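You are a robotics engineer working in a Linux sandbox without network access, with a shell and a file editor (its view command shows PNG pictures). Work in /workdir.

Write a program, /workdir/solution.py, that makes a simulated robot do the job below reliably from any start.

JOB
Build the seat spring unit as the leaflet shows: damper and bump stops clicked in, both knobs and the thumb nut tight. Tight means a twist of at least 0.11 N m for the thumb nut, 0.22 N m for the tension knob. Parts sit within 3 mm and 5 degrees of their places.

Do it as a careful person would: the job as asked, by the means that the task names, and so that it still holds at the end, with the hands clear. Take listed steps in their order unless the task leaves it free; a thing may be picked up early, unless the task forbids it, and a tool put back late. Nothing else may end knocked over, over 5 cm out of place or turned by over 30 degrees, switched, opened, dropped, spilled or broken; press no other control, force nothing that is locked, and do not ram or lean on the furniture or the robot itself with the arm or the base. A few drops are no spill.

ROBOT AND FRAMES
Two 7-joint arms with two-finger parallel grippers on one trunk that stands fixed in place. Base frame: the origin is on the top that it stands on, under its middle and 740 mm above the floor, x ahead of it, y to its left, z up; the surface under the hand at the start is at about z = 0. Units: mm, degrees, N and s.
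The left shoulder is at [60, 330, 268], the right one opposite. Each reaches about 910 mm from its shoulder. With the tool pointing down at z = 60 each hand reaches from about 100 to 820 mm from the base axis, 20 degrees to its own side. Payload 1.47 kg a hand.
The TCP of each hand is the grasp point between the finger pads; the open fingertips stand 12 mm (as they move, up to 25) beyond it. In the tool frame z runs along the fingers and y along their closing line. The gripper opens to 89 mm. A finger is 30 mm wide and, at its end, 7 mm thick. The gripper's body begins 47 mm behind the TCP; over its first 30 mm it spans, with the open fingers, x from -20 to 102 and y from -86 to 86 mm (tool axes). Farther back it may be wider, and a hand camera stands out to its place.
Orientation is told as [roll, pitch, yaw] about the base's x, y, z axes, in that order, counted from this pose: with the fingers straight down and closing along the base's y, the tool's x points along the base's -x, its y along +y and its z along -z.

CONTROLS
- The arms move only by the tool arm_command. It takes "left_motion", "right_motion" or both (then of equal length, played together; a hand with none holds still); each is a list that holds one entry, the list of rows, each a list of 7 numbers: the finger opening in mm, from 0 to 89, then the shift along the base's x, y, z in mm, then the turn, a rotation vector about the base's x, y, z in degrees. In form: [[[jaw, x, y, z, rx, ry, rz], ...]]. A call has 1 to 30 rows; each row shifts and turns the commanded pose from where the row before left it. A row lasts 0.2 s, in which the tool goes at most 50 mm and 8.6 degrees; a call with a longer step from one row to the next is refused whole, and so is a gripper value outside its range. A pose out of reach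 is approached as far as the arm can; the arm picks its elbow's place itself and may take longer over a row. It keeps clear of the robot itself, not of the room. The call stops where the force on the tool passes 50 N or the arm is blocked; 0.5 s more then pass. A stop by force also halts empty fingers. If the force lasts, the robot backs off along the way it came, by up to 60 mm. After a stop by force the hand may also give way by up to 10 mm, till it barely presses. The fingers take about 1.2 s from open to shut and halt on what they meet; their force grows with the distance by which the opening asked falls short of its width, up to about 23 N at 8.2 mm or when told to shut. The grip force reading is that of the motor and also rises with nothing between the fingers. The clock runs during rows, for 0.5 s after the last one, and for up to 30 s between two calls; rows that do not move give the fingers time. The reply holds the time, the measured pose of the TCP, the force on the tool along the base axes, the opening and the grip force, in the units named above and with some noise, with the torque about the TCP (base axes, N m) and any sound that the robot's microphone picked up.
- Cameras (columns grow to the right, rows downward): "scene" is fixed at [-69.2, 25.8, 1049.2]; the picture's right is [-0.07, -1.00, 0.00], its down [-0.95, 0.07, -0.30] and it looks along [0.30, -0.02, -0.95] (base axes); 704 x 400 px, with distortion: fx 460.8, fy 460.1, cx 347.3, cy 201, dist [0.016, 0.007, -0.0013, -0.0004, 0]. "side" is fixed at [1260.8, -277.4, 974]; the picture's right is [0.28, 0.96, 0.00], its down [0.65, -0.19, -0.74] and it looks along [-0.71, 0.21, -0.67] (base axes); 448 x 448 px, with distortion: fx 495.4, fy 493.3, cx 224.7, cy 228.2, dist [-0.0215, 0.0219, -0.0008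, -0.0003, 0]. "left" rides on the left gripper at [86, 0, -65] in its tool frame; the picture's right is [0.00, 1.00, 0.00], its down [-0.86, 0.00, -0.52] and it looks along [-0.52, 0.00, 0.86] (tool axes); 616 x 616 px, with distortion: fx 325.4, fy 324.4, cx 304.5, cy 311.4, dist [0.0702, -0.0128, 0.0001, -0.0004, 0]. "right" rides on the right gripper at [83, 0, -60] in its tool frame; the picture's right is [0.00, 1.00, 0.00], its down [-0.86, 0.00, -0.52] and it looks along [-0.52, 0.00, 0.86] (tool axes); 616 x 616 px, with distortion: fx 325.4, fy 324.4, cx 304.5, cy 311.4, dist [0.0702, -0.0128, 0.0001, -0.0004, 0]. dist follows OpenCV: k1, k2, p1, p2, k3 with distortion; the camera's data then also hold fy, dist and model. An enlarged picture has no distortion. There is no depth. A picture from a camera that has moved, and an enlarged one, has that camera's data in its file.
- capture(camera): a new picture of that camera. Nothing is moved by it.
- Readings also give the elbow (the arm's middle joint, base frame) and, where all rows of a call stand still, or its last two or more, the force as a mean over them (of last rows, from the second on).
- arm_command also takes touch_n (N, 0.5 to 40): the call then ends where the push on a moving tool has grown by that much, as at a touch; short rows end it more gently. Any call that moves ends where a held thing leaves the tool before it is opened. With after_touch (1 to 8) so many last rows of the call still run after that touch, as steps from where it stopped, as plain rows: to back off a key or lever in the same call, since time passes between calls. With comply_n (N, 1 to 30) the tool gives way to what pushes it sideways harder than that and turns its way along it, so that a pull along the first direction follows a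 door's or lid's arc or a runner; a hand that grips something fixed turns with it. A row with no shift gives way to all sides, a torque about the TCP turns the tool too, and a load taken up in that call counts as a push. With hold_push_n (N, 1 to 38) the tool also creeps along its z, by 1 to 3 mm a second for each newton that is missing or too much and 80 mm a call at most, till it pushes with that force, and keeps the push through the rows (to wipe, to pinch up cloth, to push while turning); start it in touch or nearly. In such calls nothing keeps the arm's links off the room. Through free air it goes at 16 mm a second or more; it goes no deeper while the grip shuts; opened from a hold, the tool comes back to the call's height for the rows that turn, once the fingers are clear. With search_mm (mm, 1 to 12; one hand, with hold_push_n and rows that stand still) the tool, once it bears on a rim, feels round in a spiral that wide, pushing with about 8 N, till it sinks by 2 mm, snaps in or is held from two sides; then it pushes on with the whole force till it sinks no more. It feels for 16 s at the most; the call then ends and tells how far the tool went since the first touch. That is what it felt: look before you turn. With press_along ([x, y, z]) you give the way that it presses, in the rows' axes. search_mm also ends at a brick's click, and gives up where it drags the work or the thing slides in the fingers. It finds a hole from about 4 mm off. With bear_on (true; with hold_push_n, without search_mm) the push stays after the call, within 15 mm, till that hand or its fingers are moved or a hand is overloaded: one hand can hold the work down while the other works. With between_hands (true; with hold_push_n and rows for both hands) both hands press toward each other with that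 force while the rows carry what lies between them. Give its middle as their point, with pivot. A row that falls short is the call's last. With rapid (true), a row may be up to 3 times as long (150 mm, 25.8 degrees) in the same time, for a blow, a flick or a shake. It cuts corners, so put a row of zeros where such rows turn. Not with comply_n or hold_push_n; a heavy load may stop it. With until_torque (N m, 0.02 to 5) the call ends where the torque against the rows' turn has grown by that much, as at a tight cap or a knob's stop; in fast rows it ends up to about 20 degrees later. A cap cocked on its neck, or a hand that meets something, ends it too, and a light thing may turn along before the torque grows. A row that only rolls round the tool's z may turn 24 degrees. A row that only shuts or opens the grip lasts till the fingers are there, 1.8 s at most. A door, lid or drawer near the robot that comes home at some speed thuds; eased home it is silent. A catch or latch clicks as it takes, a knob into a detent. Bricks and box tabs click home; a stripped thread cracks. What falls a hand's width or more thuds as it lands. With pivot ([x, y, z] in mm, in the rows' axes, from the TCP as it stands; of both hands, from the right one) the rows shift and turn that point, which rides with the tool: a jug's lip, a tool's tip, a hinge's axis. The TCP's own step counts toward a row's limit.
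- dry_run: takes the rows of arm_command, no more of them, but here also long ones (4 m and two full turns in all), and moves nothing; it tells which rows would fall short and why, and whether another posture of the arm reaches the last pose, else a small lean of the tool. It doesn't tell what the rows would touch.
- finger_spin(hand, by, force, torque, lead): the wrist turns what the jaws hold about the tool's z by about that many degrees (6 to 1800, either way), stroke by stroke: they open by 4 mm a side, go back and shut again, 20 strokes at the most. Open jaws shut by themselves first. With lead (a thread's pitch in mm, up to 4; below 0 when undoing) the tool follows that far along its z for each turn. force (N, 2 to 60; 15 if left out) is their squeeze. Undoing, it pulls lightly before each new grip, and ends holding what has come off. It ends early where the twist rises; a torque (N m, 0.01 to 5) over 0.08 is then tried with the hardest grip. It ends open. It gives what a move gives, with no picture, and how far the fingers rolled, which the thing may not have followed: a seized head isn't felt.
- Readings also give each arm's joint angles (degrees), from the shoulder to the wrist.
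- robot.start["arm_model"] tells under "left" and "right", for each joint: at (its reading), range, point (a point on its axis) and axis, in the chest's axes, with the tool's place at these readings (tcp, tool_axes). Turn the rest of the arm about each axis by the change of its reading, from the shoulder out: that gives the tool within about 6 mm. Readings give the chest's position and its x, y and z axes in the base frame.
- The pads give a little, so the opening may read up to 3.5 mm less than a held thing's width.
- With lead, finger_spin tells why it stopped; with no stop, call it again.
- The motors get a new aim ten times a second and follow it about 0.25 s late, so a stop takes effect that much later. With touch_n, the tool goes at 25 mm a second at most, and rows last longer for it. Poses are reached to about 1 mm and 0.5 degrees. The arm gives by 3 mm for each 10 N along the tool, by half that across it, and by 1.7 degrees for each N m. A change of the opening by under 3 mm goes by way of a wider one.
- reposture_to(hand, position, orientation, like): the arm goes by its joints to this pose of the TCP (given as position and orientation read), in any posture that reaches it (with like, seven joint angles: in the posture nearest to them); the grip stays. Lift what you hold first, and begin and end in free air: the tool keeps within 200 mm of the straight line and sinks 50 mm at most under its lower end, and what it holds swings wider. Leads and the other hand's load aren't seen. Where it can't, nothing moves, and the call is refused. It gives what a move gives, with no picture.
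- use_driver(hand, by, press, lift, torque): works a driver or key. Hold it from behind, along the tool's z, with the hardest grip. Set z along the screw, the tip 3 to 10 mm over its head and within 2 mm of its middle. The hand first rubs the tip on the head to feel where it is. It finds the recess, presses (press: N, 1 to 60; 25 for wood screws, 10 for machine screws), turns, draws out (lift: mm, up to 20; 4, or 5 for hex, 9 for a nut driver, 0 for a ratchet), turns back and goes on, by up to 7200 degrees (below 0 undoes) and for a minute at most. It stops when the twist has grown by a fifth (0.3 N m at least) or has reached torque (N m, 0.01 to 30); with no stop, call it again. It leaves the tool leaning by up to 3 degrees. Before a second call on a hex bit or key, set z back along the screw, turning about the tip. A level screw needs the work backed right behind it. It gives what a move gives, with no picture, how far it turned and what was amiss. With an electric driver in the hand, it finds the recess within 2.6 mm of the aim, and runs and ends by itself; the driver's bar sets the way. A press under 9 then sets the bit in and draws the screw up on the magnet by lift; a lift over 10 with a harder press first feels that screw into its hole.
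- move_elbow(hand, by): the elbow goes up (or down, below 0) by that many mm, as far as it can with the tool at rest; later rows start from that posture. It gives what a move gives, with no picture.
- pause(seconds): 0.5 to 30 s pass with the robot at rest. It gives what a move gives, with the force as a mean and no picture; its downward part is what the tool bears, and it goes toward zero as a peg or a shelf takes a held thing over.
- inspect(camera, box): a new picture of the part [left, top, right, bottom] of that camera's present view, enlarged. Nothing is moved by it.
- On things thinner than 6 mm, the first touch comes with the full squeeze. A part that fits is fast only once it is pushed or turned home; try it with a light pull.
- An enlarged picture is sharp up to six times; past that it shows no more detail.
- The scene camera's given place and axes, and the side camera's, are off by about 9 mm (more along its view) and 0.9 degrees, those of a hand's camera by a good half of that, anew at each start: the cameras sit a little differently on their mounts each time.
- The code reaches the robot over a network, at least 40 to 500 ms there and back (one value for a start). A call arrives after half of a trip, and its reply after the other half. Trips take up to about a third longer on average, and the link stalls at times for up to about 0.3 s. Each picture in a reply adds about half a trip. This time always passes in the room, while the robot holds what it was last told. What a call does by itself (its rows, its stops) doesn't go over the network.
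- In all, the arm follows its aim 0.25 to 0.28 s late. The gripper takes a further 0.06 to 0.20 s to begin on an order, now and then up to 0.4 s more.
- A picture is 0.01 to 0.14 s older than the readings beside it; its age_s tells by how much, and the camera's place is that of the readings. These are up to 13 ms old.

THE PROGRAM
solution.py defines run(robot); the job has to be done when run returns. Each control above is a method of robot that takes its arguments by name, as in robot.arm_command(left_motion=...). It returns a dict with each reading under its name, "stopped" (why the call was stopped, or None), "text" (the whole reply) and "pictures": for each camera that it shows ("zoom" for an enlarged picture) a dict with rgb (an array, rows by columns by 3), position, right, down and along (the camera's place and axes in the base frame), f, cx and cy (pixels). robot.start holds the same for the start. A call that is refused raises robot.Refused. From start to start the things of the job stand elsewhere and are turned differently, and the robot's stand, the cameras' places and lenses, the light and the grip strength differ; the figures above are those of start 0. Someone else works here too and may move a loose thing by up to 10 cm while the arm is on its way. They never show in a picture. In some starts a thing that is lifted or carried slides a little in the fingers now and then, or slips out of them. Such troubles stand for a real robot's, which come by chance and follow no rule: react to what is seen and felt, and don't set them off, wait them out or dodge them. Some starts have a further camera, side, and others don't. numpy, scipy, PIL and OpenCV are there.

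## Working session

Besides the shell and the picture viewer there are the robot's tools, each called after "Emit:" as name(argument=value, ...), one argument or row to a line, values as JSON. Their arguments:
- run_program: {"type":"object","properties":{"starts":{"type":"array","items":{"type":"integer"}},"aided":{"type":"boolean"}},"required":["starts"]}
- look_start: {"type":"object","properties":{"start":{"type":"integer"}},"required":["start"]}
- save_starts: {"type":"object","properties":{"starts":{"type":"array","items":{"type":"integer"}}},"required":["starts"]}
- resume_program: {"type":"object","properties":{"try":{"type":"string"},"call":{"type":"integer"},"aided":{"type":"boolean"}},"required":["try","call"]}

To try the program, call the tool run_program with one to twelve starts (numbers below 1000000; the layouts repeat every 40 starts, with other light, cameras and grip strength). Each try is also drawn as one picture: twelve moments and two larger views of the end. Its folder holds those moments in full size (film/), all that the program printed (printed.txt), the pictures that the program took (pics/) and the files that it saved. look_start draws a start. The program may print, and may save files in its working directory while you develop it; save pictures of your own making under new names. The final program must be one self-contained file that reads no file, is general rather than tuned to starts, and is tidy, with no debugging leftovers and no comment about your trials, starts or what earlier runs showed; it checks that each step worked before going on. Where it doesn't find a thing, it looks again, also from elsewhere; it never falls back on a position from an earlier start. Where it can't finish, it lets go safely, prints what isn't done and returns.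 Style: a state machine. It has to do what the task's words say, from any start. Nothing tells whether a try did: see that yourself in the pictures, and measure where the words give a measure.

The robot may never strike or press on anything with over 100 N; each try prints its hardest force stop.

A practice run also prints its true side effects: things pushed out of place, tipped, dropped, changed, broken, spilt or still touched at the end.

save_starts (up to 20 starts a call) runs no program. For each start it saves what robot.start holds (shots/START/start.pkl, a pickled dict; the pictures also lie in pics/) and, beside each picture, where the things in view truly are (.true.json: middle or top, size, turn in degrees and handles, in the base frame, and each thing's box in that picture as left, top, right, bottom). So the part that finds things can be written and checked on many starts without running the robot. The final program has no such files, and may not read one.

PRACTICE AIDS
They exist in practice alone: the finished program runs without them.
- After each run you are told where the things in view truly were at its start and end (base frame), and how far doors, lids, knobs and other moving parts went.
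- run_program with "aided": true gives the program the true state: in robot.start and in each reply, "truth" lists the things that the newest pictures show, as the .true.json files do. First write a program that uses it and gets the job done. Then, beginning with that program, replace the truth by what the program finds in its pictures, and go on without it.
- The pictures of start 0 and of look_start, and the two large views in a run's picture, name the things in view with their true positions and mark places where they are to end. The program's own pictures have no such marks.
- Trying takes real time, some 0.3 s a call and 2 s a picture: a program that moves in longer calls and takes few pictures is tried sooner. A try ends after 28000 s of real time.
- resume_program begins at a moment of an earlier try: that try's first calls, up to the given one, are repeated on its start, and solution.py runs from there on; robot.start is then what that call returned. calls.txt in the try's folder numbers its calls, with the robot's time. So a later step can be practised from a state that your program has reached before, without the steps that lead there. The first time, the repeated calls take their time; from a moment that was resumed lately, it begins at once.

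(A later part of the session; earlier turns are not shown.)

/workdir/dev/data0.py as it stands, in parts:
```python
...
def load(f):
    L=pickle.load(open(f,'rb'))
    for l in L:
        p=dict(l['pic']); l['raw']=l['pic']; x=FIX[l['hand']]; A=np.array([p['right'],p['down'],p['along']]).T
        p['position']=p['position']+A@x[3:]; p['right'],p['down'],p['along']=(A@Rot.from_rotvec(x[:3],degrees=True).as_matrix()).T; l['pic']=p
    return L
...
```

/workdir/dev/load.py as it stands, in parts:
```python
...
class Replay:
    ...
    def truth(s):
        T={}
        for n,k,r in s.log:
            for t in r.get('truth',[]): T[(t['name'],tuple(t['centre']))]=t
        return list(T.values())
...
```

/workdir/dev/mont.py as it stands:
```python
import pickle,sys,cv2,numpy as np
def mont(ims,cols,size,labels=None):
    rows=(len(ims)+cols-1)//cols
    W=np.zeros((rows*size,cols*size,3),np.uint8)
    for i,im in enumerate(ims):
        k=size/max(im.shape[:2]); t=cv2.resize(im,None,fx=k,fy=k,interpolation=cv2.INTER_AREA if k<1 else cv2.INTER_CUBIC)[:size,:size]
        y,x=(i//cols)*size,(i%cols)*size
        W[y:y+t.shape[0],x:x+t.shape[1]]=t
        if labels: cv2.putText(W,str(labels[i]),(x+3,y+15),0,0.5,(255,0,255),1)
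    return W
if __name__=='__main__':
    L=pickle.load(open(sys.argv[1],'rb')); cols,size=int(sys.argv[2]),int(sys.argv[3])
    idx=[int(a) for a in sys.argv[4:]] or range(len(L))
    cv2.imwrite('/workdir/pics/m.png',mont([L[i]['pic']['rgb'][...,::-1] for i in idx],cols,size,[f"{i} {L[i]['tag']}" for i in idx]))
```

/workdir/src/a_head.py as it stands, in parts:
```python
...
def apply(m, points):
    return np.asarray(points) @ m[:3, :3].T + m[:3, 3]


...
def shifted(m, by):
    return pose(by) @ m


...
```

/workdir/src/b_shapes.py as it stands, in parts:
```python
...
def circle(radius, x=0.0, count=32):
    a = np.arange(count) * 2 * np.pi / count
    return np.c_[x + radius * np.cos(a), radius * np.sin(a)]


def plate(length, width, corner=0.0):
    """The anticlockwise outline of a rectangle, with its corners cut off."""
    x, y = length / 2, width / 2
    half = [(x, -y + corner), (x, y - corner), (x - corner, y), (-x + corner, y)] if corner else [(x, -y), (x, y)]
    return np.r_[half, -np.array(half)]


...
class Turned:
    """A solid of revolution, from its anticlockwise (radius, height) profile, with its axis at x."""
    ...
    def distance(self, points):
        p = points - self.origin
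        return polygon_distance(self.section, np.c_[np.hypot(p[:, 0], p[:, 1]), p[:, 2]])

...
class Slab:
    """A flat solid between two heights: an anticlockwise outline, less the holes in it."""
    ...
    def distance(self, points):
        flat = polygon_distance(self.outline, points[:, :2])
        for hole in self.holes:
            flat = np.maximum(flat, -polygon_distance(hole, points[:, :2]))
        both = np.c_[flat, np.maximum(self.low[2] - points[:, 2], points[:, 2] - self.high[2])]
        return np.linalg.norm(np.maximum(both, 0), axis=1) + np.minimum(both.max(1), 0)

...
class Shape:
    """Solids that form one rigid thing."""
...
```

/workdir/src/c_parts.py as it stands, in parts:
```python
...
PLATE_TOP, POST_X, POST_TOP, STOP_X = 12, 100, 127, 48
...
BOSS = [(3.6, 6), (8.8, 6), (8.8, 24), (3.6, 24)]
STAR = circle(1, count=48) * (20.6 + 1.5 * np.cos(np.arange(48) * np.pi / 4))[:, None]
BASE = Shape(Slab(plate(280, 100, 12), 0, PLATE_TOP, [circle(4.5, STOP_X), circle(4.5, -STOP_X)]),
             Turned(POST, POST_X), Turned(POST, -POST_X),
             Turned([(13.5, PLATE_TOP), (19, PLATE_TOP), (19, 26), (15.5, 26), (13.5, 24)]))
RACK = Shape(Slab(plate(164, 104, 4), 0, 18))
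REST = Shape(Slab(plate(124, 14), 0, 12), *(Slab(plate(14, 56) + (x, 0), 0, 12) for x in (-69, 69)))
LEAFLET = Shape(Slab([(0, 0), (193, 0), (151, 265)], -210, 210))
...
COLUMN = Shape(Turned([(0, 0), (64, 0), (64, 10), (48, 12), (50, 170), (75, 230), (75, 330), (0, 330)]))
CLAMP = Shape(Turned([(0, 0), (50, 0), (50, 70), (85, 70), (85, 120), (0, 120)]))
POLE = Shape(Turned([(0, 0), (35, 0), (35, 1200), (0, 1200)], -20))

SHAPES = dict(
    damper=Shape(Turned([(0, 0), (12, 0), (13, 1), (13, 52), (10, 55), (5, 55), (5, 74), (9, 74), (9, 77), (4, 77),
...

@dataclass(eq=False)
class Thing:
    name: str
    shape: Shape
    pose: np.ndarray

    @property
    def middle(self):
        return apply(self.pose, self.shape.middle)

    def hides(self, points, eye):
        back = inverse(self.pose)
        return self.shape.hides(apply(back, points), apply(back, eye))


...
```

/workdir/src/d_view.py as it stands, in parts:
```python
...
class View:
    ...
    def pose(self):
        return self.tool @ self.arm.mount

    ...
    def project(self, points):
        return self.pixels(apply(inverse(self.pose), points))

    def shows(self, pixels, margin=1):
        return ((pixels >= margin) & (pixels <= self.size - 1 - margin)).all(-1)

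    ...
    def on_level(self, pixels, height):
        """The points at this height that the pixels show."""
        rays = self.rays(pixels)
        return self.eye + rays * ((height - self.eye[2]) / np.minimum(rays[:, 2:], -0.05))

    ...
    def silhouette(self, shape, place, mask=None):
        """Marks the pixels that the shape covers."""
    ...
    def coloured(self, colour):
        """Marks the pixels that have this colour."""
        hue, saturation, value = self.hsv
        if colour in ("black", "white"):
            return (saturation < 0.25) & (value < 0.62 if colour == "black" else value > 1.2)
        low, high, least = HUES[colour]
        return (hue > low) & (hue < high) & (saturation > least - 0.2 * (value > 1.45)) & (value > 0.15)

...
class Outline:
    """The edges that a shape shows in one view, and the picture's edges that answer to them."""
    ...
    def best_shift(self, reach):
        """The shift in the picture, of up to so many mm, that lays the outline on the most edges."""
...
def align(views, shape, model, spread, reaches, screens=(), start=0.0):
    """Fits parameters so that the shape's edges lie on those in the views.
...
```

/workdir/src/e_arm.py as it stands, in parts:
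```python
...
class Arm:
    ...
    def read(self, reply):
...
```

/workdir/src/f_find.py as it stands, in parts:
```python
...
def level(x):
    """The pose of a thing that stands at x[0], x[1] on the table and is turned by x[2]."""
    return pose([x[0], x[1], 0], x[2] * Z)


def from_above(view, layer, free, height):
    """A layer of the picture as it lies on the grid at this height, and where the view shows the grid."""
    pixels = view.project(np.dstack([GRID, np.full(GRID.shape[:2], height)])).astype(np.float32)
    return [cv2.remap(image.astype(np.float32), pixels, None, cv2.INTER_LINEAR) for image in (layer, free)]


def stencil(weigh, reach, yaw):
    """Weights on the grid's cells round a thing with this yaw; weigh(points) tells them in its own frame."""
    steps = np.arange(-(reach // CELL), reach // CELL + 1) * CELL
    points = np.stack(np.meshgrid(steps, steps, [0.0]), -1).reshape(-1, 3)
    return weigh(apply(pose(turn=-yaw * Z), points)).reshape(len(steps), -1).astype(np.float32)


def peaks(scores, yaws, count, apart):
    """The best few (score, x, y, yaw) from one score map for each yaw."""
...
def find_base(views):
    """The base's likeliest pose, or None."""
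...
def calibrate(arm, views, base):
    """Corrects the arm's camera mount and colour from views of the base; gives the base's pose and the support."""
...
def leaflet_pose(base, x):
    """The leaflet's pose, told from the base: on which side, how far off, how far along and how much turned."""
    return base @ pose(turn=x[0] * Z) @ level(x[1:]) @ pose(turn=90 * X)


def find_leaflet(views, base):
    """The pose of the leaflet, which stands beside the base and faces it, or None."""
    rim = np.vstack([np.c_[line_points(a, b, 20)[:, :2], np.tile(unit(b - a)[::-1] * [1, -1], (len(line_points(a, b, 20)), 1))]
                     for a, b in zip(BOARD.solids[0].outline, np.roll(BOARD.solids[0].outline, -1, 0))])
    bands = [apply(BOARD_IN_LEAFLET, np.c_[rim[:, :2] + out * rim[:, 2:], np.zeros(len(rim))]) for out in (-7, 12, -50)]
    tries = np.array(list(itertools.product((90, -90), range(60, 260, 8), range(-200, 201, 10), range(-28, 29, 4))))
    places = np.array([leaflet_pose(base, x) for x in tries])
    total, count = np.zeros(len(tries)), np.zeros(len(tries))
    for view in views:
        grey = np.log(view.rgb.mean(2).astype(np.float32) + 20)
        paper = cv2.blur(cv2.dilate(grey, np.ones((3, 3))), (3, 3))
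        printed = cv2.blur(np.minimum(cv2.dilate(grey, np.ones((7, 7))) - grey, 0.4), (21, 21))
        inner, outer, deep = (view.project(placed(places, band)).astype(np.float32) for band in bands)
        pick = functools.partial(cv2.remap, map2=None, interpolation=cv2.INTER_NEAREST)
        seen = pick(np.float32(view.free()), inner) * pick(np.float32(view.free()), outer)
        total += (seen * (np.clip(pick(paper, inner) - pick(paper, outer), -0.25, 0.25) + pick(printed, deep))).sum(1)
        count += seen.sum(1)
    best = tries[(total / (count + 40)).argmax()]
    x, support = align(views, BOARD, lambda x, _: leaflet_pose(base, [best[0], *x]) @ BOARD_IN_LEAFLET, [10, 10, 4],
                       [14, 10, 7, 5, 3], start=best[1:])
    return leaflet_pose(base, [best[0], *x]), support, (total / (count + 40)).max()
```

```bash
cd /workdir && python - <<'EOF'
p='src/c_parts.py'; s=open(p).read()
old=s[s.index('SHAPES = dict('):s.index('@dataclass(eq=False)')]
new='''
@dataclass(frozen=True)
class Kind:
    """A kind of part, with its frame at the middle of its lower end and z up as it is mounted."""
    name: str
    count: int
    colour: str
    shape: Shape
    tilts: tuple


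def turned(*profile):
    return Shape(Turned(profile))


DAMPER = Kind("damper", 1, "blue", turned((0, 0), (12, 0), (13, 1), (13, 52), (10, 55), (5, 55), (5, 74), (9, 74), (9, 77),
                                          (4, 77), (4, 109), (3, 110), (0, 110)), (90,))
STOP = Kind("bump stop", 2, "black", turned((0, 0), (3.8, 0), (3.8, 8), (12, 8), (12, 28.5), (8, 45), (6, 47), (0, 47)), (90, 180))
CUP = Kind("spring cup", 2, "yellow", turned((5.6, 0), (25, 0), (25, 5), (15, 5), (15, 16), (12, 19), (5.6, 19)), (133, 180))
SPRING = Kind("spring", 2, "red", turned((16, 0), (22, 0), (22, 72), (16, 72)), (90,))
BRACKET = Kind("bracket", 1, "green",
               Shape(Slab(plate(256, 48, 10), 0, 6, [circle(10.4, POST_X), circle(10.4, -POST_X), circle(4.6)]),
                     Turned(BOSS, STOP_X), Turned(BOSS, -STOP_X)), ())
BUSH = Kind("guide bush", 2, "white", turned((5.5, 0), (10, 0), (10, 13), (15, 13), (15, 26.5), (13.5, 28), (5.5, 28)), (68, 90, 180))
KNOB = Kind("tension knob", 2, "black", Shape(Turned([(5.8, 0), (10, 0), (10, 11), (5.8, 11)]), Slab(STAR, 11, 21),
                                              Turned([(5.8, 21), (18, 21), (15, 23), (5.8, 23)])), (45, 180))
BUFFER = Kind("rubber buffer", 1, "orange", turned((4.5, 0), (12, 0), (14, 2), (14, 10), (12, 12), (4.5, 12)), (90,))
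NUT = Kind("thumb nut", 1, "yellow", turned((4.3, 0), (9, 0), (9, 5), (14, 5), (14, 17), (4.3, 17)), (45, 90, 180))


'''
s=s.replace(old,new)
s=s.replace('''    pose: np.ndarray

''','''    pose: np.ndarray
    kind: Kind = None
    mounted: bool = False

''')
open(p,'w').write(s)
p='src/f_find.py'; s=open(p).read()
s=s.replace('''    tries = np.array(list(itertools.product((90, -90), range(60, 260, 8), range(-200, 201, 10), range(-28, 29, 4))))
    places = np.array([leaflet_pose(base, x) for x in tries])
''','''    tries = np.array(list(itertools.product((90, -90), range(60, 260, 8), range(-200, 201, 12), range(-28, 29, 4))))
    places = np.array([leaflet_pose(base, x) for x in tries])
''')
s=s.replace('''    return leaflet_pose(base, [best[0], *x]), support, (total / (count + 40)).max()
''','''    return leaflet_pose(base, [best[0], *x]) if support > 0.3 else None


def colour_map(views, colour, height, things):
    """For each cell of the grid, the share of the views that show this colour there."""
    total, count = 0.0, 0.0
    for view in views:
        free = view.free(things)
        layer, seen = from_above(view, view.coloured(colour) & free, free, height)
        total, count = total + layer, count + seen
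    return total / np.maximum(count, 1)


def spots(views, shape, colour, things, yaws=(0,), count=6):
    """Where patches of this colour lie that are about as large as the shape, as (score, x, y, yaw)."""
    height = min(0.6 * shape.high[2], 40)

    def weigh(points):
        gap = np.min([shape.distance(points + z * Z, 15) for z in np.linspace(1, shape.high[2] - 1, 5)], 0)
        inside, ring = gap < 0.5, (gap > 5) & (gap < 14) & (np.linalg.norm(points, axis=1) > shape.high[1])
        return inside / inside.sum() - 0.7 * ring / ring.sum()

    layer = colour_map(views, colour, height, things)
    scores = [cv2.filter2D(layer, -1, stencil(weigh, np.hypot(*shape.high[:2]) + 15, yaw)) for yaw in yaws]
    return [spot for spot in peaks(scores, yaws, count, shape.high[1] + 10) if spot[0] > 0.1]


def overlap(views, shape, place, colour, things):
    """How well the shape covers the patch of this colour that it lies on, from 0 to 1."""
    both = either = 0.0
    for view in views:
        scale = view.scale(apply(place, shape.middle))
        inside, free = view.silhouette(shape, place), view.free(things)
        window = cv2.dilate(inside, np.ones((int(20 * scale) + 1,) * 2)) > 0
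        patch = view.coloured(colour) & free & window
        both += (patch & (inside > 0)).sum() / scale
        either += (patch | (free & (inside > 0))).sum() / scale
    return both / max(either, 200)


def resting(shape, place, tilt, heading, floor=0.0):
    """The pose of a shape that lies on the floor with its middle over the place and its top toward the heading."""
    turn = pose(turn=heading * Z) @ pose(turn=tilt * Y)
    lowest = min(apply(turn, hull)[:, 2].min() for hull in shape.hulls)
    return shifted(turn, np.r_[place[:2] - apply(turn, shape.middle)[:2], floor - lowest])


def refine(views, shape, place, things, spread, reaches):
    """Fits the pose: shifts along the base's axes and turns about them, round the shape's middle."""
    middle = apply(place, shape.middle)

    def model(x, _=None):
        return pose(middle + x[:3], x[3:]) @ shifted(place, -middle)

    x, support = align(views, shape, model, np.maximum(spread, 1e-3), reaches, things)
    return model(x), support


def slid(view, shape, place, things, reach):
    """Slides the shape over the table to where its outline fits the view best; gives the pose and the contrast."""
    middle, outline = apply(place, shape.middle), Outline(view, shape, place, things)
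    if len(outline.points) < 12:
        return place, 0.0
    shift = outline.best_shift(reach)
    contrast = outline.contrast((outline.pixels + shift)[:, None], 0.6 * outline.scale).mean()
    return shifted(place, view.on_level([view.project(middle) + shift], middle[2])[0] - middle), contrast


def showing(views, point, things, count=3):
    """The sharpest few views that show the point."""
    def shown(view):
        pixel = view.project(point)
        return view.shows(pixel, 12) and view.free(things)[int(pixel[1]), int(pixel[0])]

    return sorted(filter(shown, views), key=lambda view: -view.scale(point))[:count]


def examine(views, kind, place, things, tilts, floor=0.0):
    """How a round part lies near this place, out of these tilts: its pose and how well that fits, from 0 to 1."""
    views = showing(views, np.r_[place[:2], floor + min(0.6 * kind.shape.high[2], 40)], things)
    if not views:
        return None, 0.0
    tries = []
    for tilt in tilts:
        for heading in range(0, 360, 20) if tilt % 180 else (0, 20, 40) if kind is KNOB else (0,):
            guess, contrast = slid(views[0], kind.shape, resting(kind.shape, place, tilt, heading, floor), things, 14)
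            tries.append((contrast + overlap(views, kind.shape, guess, kind.colour, things), tilt, guess))
    found = []
    for _, tilt, guess in sorted(tries, key=lambda entry: -entry[0])[:4]:
        turn = 10 if tilt % 180 or kind is KNOB else 0
        guess, support = refine(views, kind.shape, guess, things, [4, 4, 0, 0, 0, turn], [4, 3, 2, 1.2, 0.8])
        found.append((guess, (support + overlap(views, kind.shape, guess, kind.colour, things)) / 2))
    return max(found, key=lambda pair: pair[1])
''')
open(p,'w').write(s)
EOF
cat > dev/t_parts.py <<'EOF'
import sys; sys.path.insert(0,'dev')
from load import *
TN={'spring':'coil spring','bracket':'seat bracket'}
def world(R):
    V=R.views(); th=R.arms['left'].things; R.arms['right'].things=th
    th+=[Thing("clamp", CLAMP, pose()), Thing("pole", POLE, pose())]+[Thing('col',COLUMN,pose(a.chain.shoulder*[1,1,0])) for a in R.arms.values()]
    V4=[V[i] for i in(2,3,6,7)]; f=R.d+'/cache.pkl'
    if not os.path.exists(f):
        base=find_base(V4)
        for a in R.arms.values(): base,s=calibrate(a,[v for v in V4 if v.arm is a],base)
        pickle.dump((base,find_leaflet(V4,base),[(a.mount,a.white) for a in R.arms.values()]),open(f,'wb'))
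    base,L,M=pickle.load(open(f,'rb'))
    for a,m in zip(R.arms.values(),M): a.mount,a.white=m
    th+=[Thing('base',BASE,base),Thing('leaflet',LEAFLET,L)]
    return V,th
if __name__=='__main__':
  for n in map(int,sys.argv[1:]):
    R=Replay(f'007_start{n}'); V,th=world(R); T=R.truth(); t=time.time(); V=[V[i] for i in(1,2,3,5,6,7)]
    for nm,sh,col in(('parts rack',RACK,'white'),('seat bracket',BRACKET.shape,'green'),('bracket rest',REST,'wood')):
        sp=spots(V,sh,col,th,np.arange(0,180,5),2); tt=[x for x in T if x['name']==nm]
        print(n,nm,np.array(sp).round(2).tolist(),[(x['centre'],x['yaw']) for x in tt])
        if sp: th.append(Thing(nm,sh,level(sp[0][1:])))
    for k in(SPRING,CUP,DAMPER,BUFFER,KNOB,STOP,NUT,BUSH):
        scr=[x for x in th if not(k is DAMPER and x.name=='parts rack')]; out=[]
        for sc,*x in spots(V,k.shape,k.colour,scr):
            P,s=examine(V,k,np.array(x),scr,(0,))
            if P is None: continue
            d=min((np.linalg.norm(P[:2,3]-q['centre'][:2]),q['tilt']) for q in T if q['name']==TN.get(k.name,k.name)); out.append((s,sc,d,P))
        out.sort(key=lambda o:-o[0]); print('  ',k.name,' | '.join(f'{s:.2f} ({sc:.2f}) d{d[0]:.0f}'+('L' if d[1] and d[0]<30 else '') for s,sc,d,P in out))
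        th+=[Thing(k.name,k.shape,o[3]) for o in out[:k.count]]
    print(time.time()-t)
EOF
python dev/t_parts.py 40 41 42 & python dev/t_parts.py 47 49 51 > /tmp/b.txt; wait; cat /tmp/b.txt
```

```text
40 parts rack [[0.83, 366.0, -299.0, 90.0], [0.44, 366.0, -236.0, 90.0]] [([370.0, -300.0, 9.0], -90.0)]
40 seat bracket [[0.72, 138.0, -20.0, 85.0], [0.6, 132.0, -56.0, 80.0]] [([134.0, -19.0, 22.0], 83.0)]
40 bracket rest [[0.61, 177.0, 7.0, 85.0], [0.36, 180.0, 46.0, 85.0]] []
   spring 0.78 (0.74) d2 | 0.76 (0.85) d5 | 0.50 (0.23) d13 | 0.47 (0.20) d17 | 0.42 (0.15) d17 | 0.40 (0.17) d18
   spring cup 0.86 (0.90) d2 | 0.75 (0.86) d3 | 0.29 (0.30) d646
   damper 0.41 (0.70) d6
   rubber buffer 0.58 (0.87) d2
   tension knob 0.70 (0.93) d1 | 0.62 (0.88) d3 | 0.50 (0.68) d302 | 0.44 (0.65) d487 | 0.42 (0.69) d607
   bump stop 0.63 (0.87) d3 | 0.54 (0.76) d577 | 0.54 (0.74) d2L | 0.46 (0.74) d531
   thumb nut 0.59 (0.84) d1
   guide bush 0.50 (0.72) d3 | 0.47 (0.54) d3 | 0.19 (0.20) d301 | 0.18 (0.14) d321 | 0.15 (0.11) d1003 | 0.13 (0.14) d859
9.61935305595398
41 parts rack [[0.81, 366.0, -437.0, 85.0], [0.44, 366.0, -374.0, 90.0]] [([369.0, -433.0, 9.0], -93.0)]
41 seat bracket [[0.64, 141.0, -158.0, 175.0], [0.64, 105.0, -155.0, 175.0]] [([99.0, -155.0, 15.0], 174.0)]
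41 bracket rest [[0.64, 174.0, -134.0, 95.0], [0.31, 168.0, -59.0, 95.0]] []
   spring 0.78 (0.16) d3 | 0.70 (0.76) d5 | 0.64 (0.70) d5 | 0.48 (0.45) d16 | 0.48 (0.21) d14 | 0.37 (0.16) d19
   spring cup 0.65 (0.84) d6 | 0.62 (0.82) d5 | 0.34 (0.32) d524
   damper 0.51 (0.64) d2
   rubber buffer 0.80 (0.97) d3
   tension knob 0.63 (0.87) d4 | 0.61 (0.85) d5 | 0.54 (0.66) d534 | 0.44 (0.71) d543 | 0.31 (0.64) d603
   bump stop 0.70 (0.79) d0 | 0.57 (0.78) d802 | 0.52 (0.79) d479 | 0.43 (0.78) d846 | 0.42 (0.79) d462
   thumb nut 0.61 (0.89) d2
   guide bush 0.70 (0.80) d4 | 0.53 (0.59) d5 | 0.48 (0.62) d993 | 0.45 (0.30) d933 | 0.40 (0.53) d962 | 0.24 (0.31) d1148
7.613079071044922
42 parts rack [[0.78, 423.0, -257.0, 95.0], [0.44, 423.0, -194.0, 90.0]] [([424.0, -261.0, 9.0], -88.0)]
42 seat bracket [[0.83, 153.0, 112.0, 170.0], [0.69, 189.0, 106.0, 170.0]] [([150.0, 112.0, 14.0], -11.0)]
42 bracket rest [[0.67, 255.0, 103.0, 95.0], [0.27, 198.0, 187.0, 155.0]] []
   spring 0.77 (0.70) d2 | 0.73 (0.76) d4 | 0.52 (0.22) d14 | 0.51 (0.24) d14 | 0.49 (0.24) d13 | 0.28 (0.21) d38
   spring cup 0.78 (0.88) d2 | 0.75 (0.84) d3 | 0.36 (0.32) d536
   damper 0.37 (0.43) d6
   rubber buffer 0.85 (0.96) d1
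   tension knob 0.69 (0.89) d1 | 0.65 (0.89) d3 | 0.52 (0.68) d345 | 0.49 (0.72) d599 | 0.47 (0.67) d616 | 0.44 (0.67) d494
   bump stop 0.68 (0.87) d3 | 0.66 (0.81) d2 | 0.51 (0.70) d501 | 0.50 (0.74) d484 | 0.45 (0.72) d437 | 0.38 (0.66) d540
   thumb nut 0.76 (0.94) d1
   guide bush 0.62 (0.66) d3 | 0.60 (0.69) d3
7.551333665847778
47 parts rack [[0.8, 267.0, -50.0, 0.0], [0.44, 330.0, -53.0, 0.0]] [([270.0, -51.0, 9.0], 178.0)]
47 seat bracket [[0.83, 672.0, 190.0, 170.0], [0.68, 636.0, 196.0, 170.0]] [([677.0, 193.0, 12.0], -10.0)]
47 bracket rest [[0.94, 600.0, 100.0, 0.0], [0.42, 639.0, 100.0, 0.0]] [([600.0, 100.0, 6.0], 180.0)]
   spring 0.84 (0.70) d3 | 0.61 (0.46) d8 | 0.50 (0.31) d16 | 0.46 (0.25) d12 | 0.36 (0.61) d38
   spring cup 0.88 (0.90) d2 | 0.86 (0.88) d1 | 0.32 (0.29) d281
   damper 0.50 (0.63) d0
   rubber buffer 0.75 (0.97) d1
   tension knob 0.78 (0.92) d1 | 0.71 (0.91) d1 | 0.52 (0.79) d988 | 0.49 (0.63) d625 | 0.44 (0.73) d1051 | 0.35 (0.65) d733
   bump stop 0.76 (0.89) d1 | 0.74 (0.90) d1 | 0.51 (0.80) d987 | 0.49 (0.82) d852 | 0.48 (0.79) d1034 | 0.16 (0.80) d898
   thumb nut 0.75 (0.84) d1
   guide bush 0.59 (0.68) d0 | 0.52 (0.63) d2
10.573073625564575
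49 parts rack [[0.69, 375.0, -587.0, 85.0], [0.36, 378.0, -524.0, 90.0]] [([379.0, -585.0, 9.0], -93.0)]
49 seat bracket [[0.82, 177.0, -122.0, 95.0], [0.67, 180.0, -158.0, 95.0]] [([169.0, -124.0, 12.0], 94.0)]
49 bracket rest [[0.85, 255.0, -260.0, 105.0], [0.38, 264.0, -299.0, 105.0]] [([251.0, -261.0, 6.0], -73.0)]
   spring 0.73 (0.73) d1 | 0.62 (0.64) d7 | 0.48 (0.19) d10 | 0.44 (0.17) d12 | 0.35 (0.20) d35 | 0.34 (0.24) d40
   spring cup 0.68 (0.83) d2 | 0.60 (0.77) d2 | 0.31 (0.32) d429
   damper 0.52 (0.74) d2 | 0.34 (0.22) d13
   rubber buffer 
   tension knob 0.67 (0.87) d3 | 0.48 (0.55) d1355 | 0.44 (0.61) d102 | 0.41 (0.63) d1314 | 0.36 (0.55) d995
   bump stop 0.71 (0.79) d2 | 0.70 (0.90) d3 | 0.50 (0.82) d937 | 0.45 (0.81) d1489 | 0.44 (0.75) d1403
   thumb nut 0.84 (0.92) d1
   guide bush 0.66 (0.70) d3 | 0.62 (0.61) d3
8.02488660812378
51 parts rack [[0.85, 684.0, -341.0, 135.0], [0.44, 639.0, -296.0, 135.0]] []
51 seat bracket [[0.89, 297.0, -371.0, 100.0], [0.72, 291.0, -335.0, 100.0]] [([296.0, -374.0, 18.0], -81.0)]
51 bracket rest [[0.84, 363.0, -290.0, 130.0], [0.39, 339.0, -260.0, 130.0]] [([362.0, -291.0, 6.0], -51.0)]
   spring 0.73 (0.65) d0 | 0.71 (0.68) d1 | 0.45 (0.20) d13 | 0.45 (0.19) d17 | 0.35 (0.23) d22 | 0.26 (0.20) d37
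   spring cup 0.87 (0.94) d2 | 0.67 (0.86) d1 | 0.22 (0.18) d465
   damper 0.43 (0.19) d6 | 0.41 (0.72) d6 | 0.22 (0.19) d27
   rubber buffer 0.80 (0.94) d0
   tension knob 0.67 (0.82) d1 | 0.60 (0.83) d1 | 0.56 (0.66) d231 | 0.56 (0.65) d710 | 0.43 (0.65) d1162
   bump stop 0.76 (0.81) d0 | 0.75 (0.81) d3 | 0.52 (0.74) d474 | 0.52 (0.85) d474 | 0.36 (0.76) d902
   thumb nut 0.52 (0.51) d1
   guide bush 0.58 (0.59) d1 | 0.54 (0.56) d1 | 0.48 (0.54) d740 | 0.32 (0.52) d1181 | 0.29 (0.67) d1216 | 0.18 (0.32) d798
7.501396894454956
```

```bash
cd /workdir && python - <<'EOF'
import pickle,numpy as np
T=pickle.load(open('truth_all.pkl','rb'))
for i in range(40):
    b=T[i][0]; c=np.array(b['centre'][:2]); d=100*np.array([np.cos(np.radians(b['yaw'])),np.sin(np.radians(b['yaw']))])
    r=[min(np.linalg.norm(p-[60,s*330]) for s in(1,-1)) for p in(c+d,c-d)]
    br=[t for t in T[i] if t['name']=='seat bracket'][0]
    if max(r)>600 or br['tilt']>6: print(i,b['centre'],b['yaw'],np.round(r),br['centre'],br['yaw'],br['tilt'],br['foot_top_z'])
EOF
```

```text
0 [302.0, 52.0, 64.0] 90.0 [300. 372.] [134.0, -19.0, 22.0] 83.0 24 [0.0, 45.0]
6 [380.0, 50.0, 64.0] -90.0 [425. 367.] [168.0, 70.0, 23.0] 116.0 14 [0.0, 46.0]
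7 [600.0, -30.0, 64.0] 180.0 [533. 707.] [677.0, 193.0, 12.0] -10.0 0 [0.0, 24.0]
12 [600.0, -30.0, 64.0] 180.0 [533. 707.] [628.0, 214.0, 14.0] -116.0 1 [0.0, 29.0]
20 [432.0, -59.0, 64.0] 99.0 [460. 424.] [187.0, -97.0, 21.0] -13.0 7 [0.0, 42.0]
22 [550.0, -80.0, 64.0] 180.0 [463. 641.] [749.0, 138.0, 12.0] -25.0 0 [0.0, 24.0]
27 [380.0, -50.0, 64.0] -90.0 [367. 425.] [143.0, -120.0, 20.0] -5.0 13 [0.0, 40.0]
33 [412.0, -26.0, 64.0] 108.0 [414. 436.] [169.0, 26.0, 19.0] -71.0 10 [0.0, 38.0]
37 [380.0, -50.0, 64.0] -90.0 [367. 425.] [157.0, 63.0, 18.0] 118.0 16 [0.0, 36.0]
38 [350.0, -67.0, 64.0] 89.0 [416. 331.] [194.0, 72.0, 19.0] -75.0 18 [0.0, 37.0]
39 [550.0, -80.0, 64.0] 180.0 [463. 641.] [554.0, 36.0, 24.0] 175.0 0 [12.0, 36.0]
```

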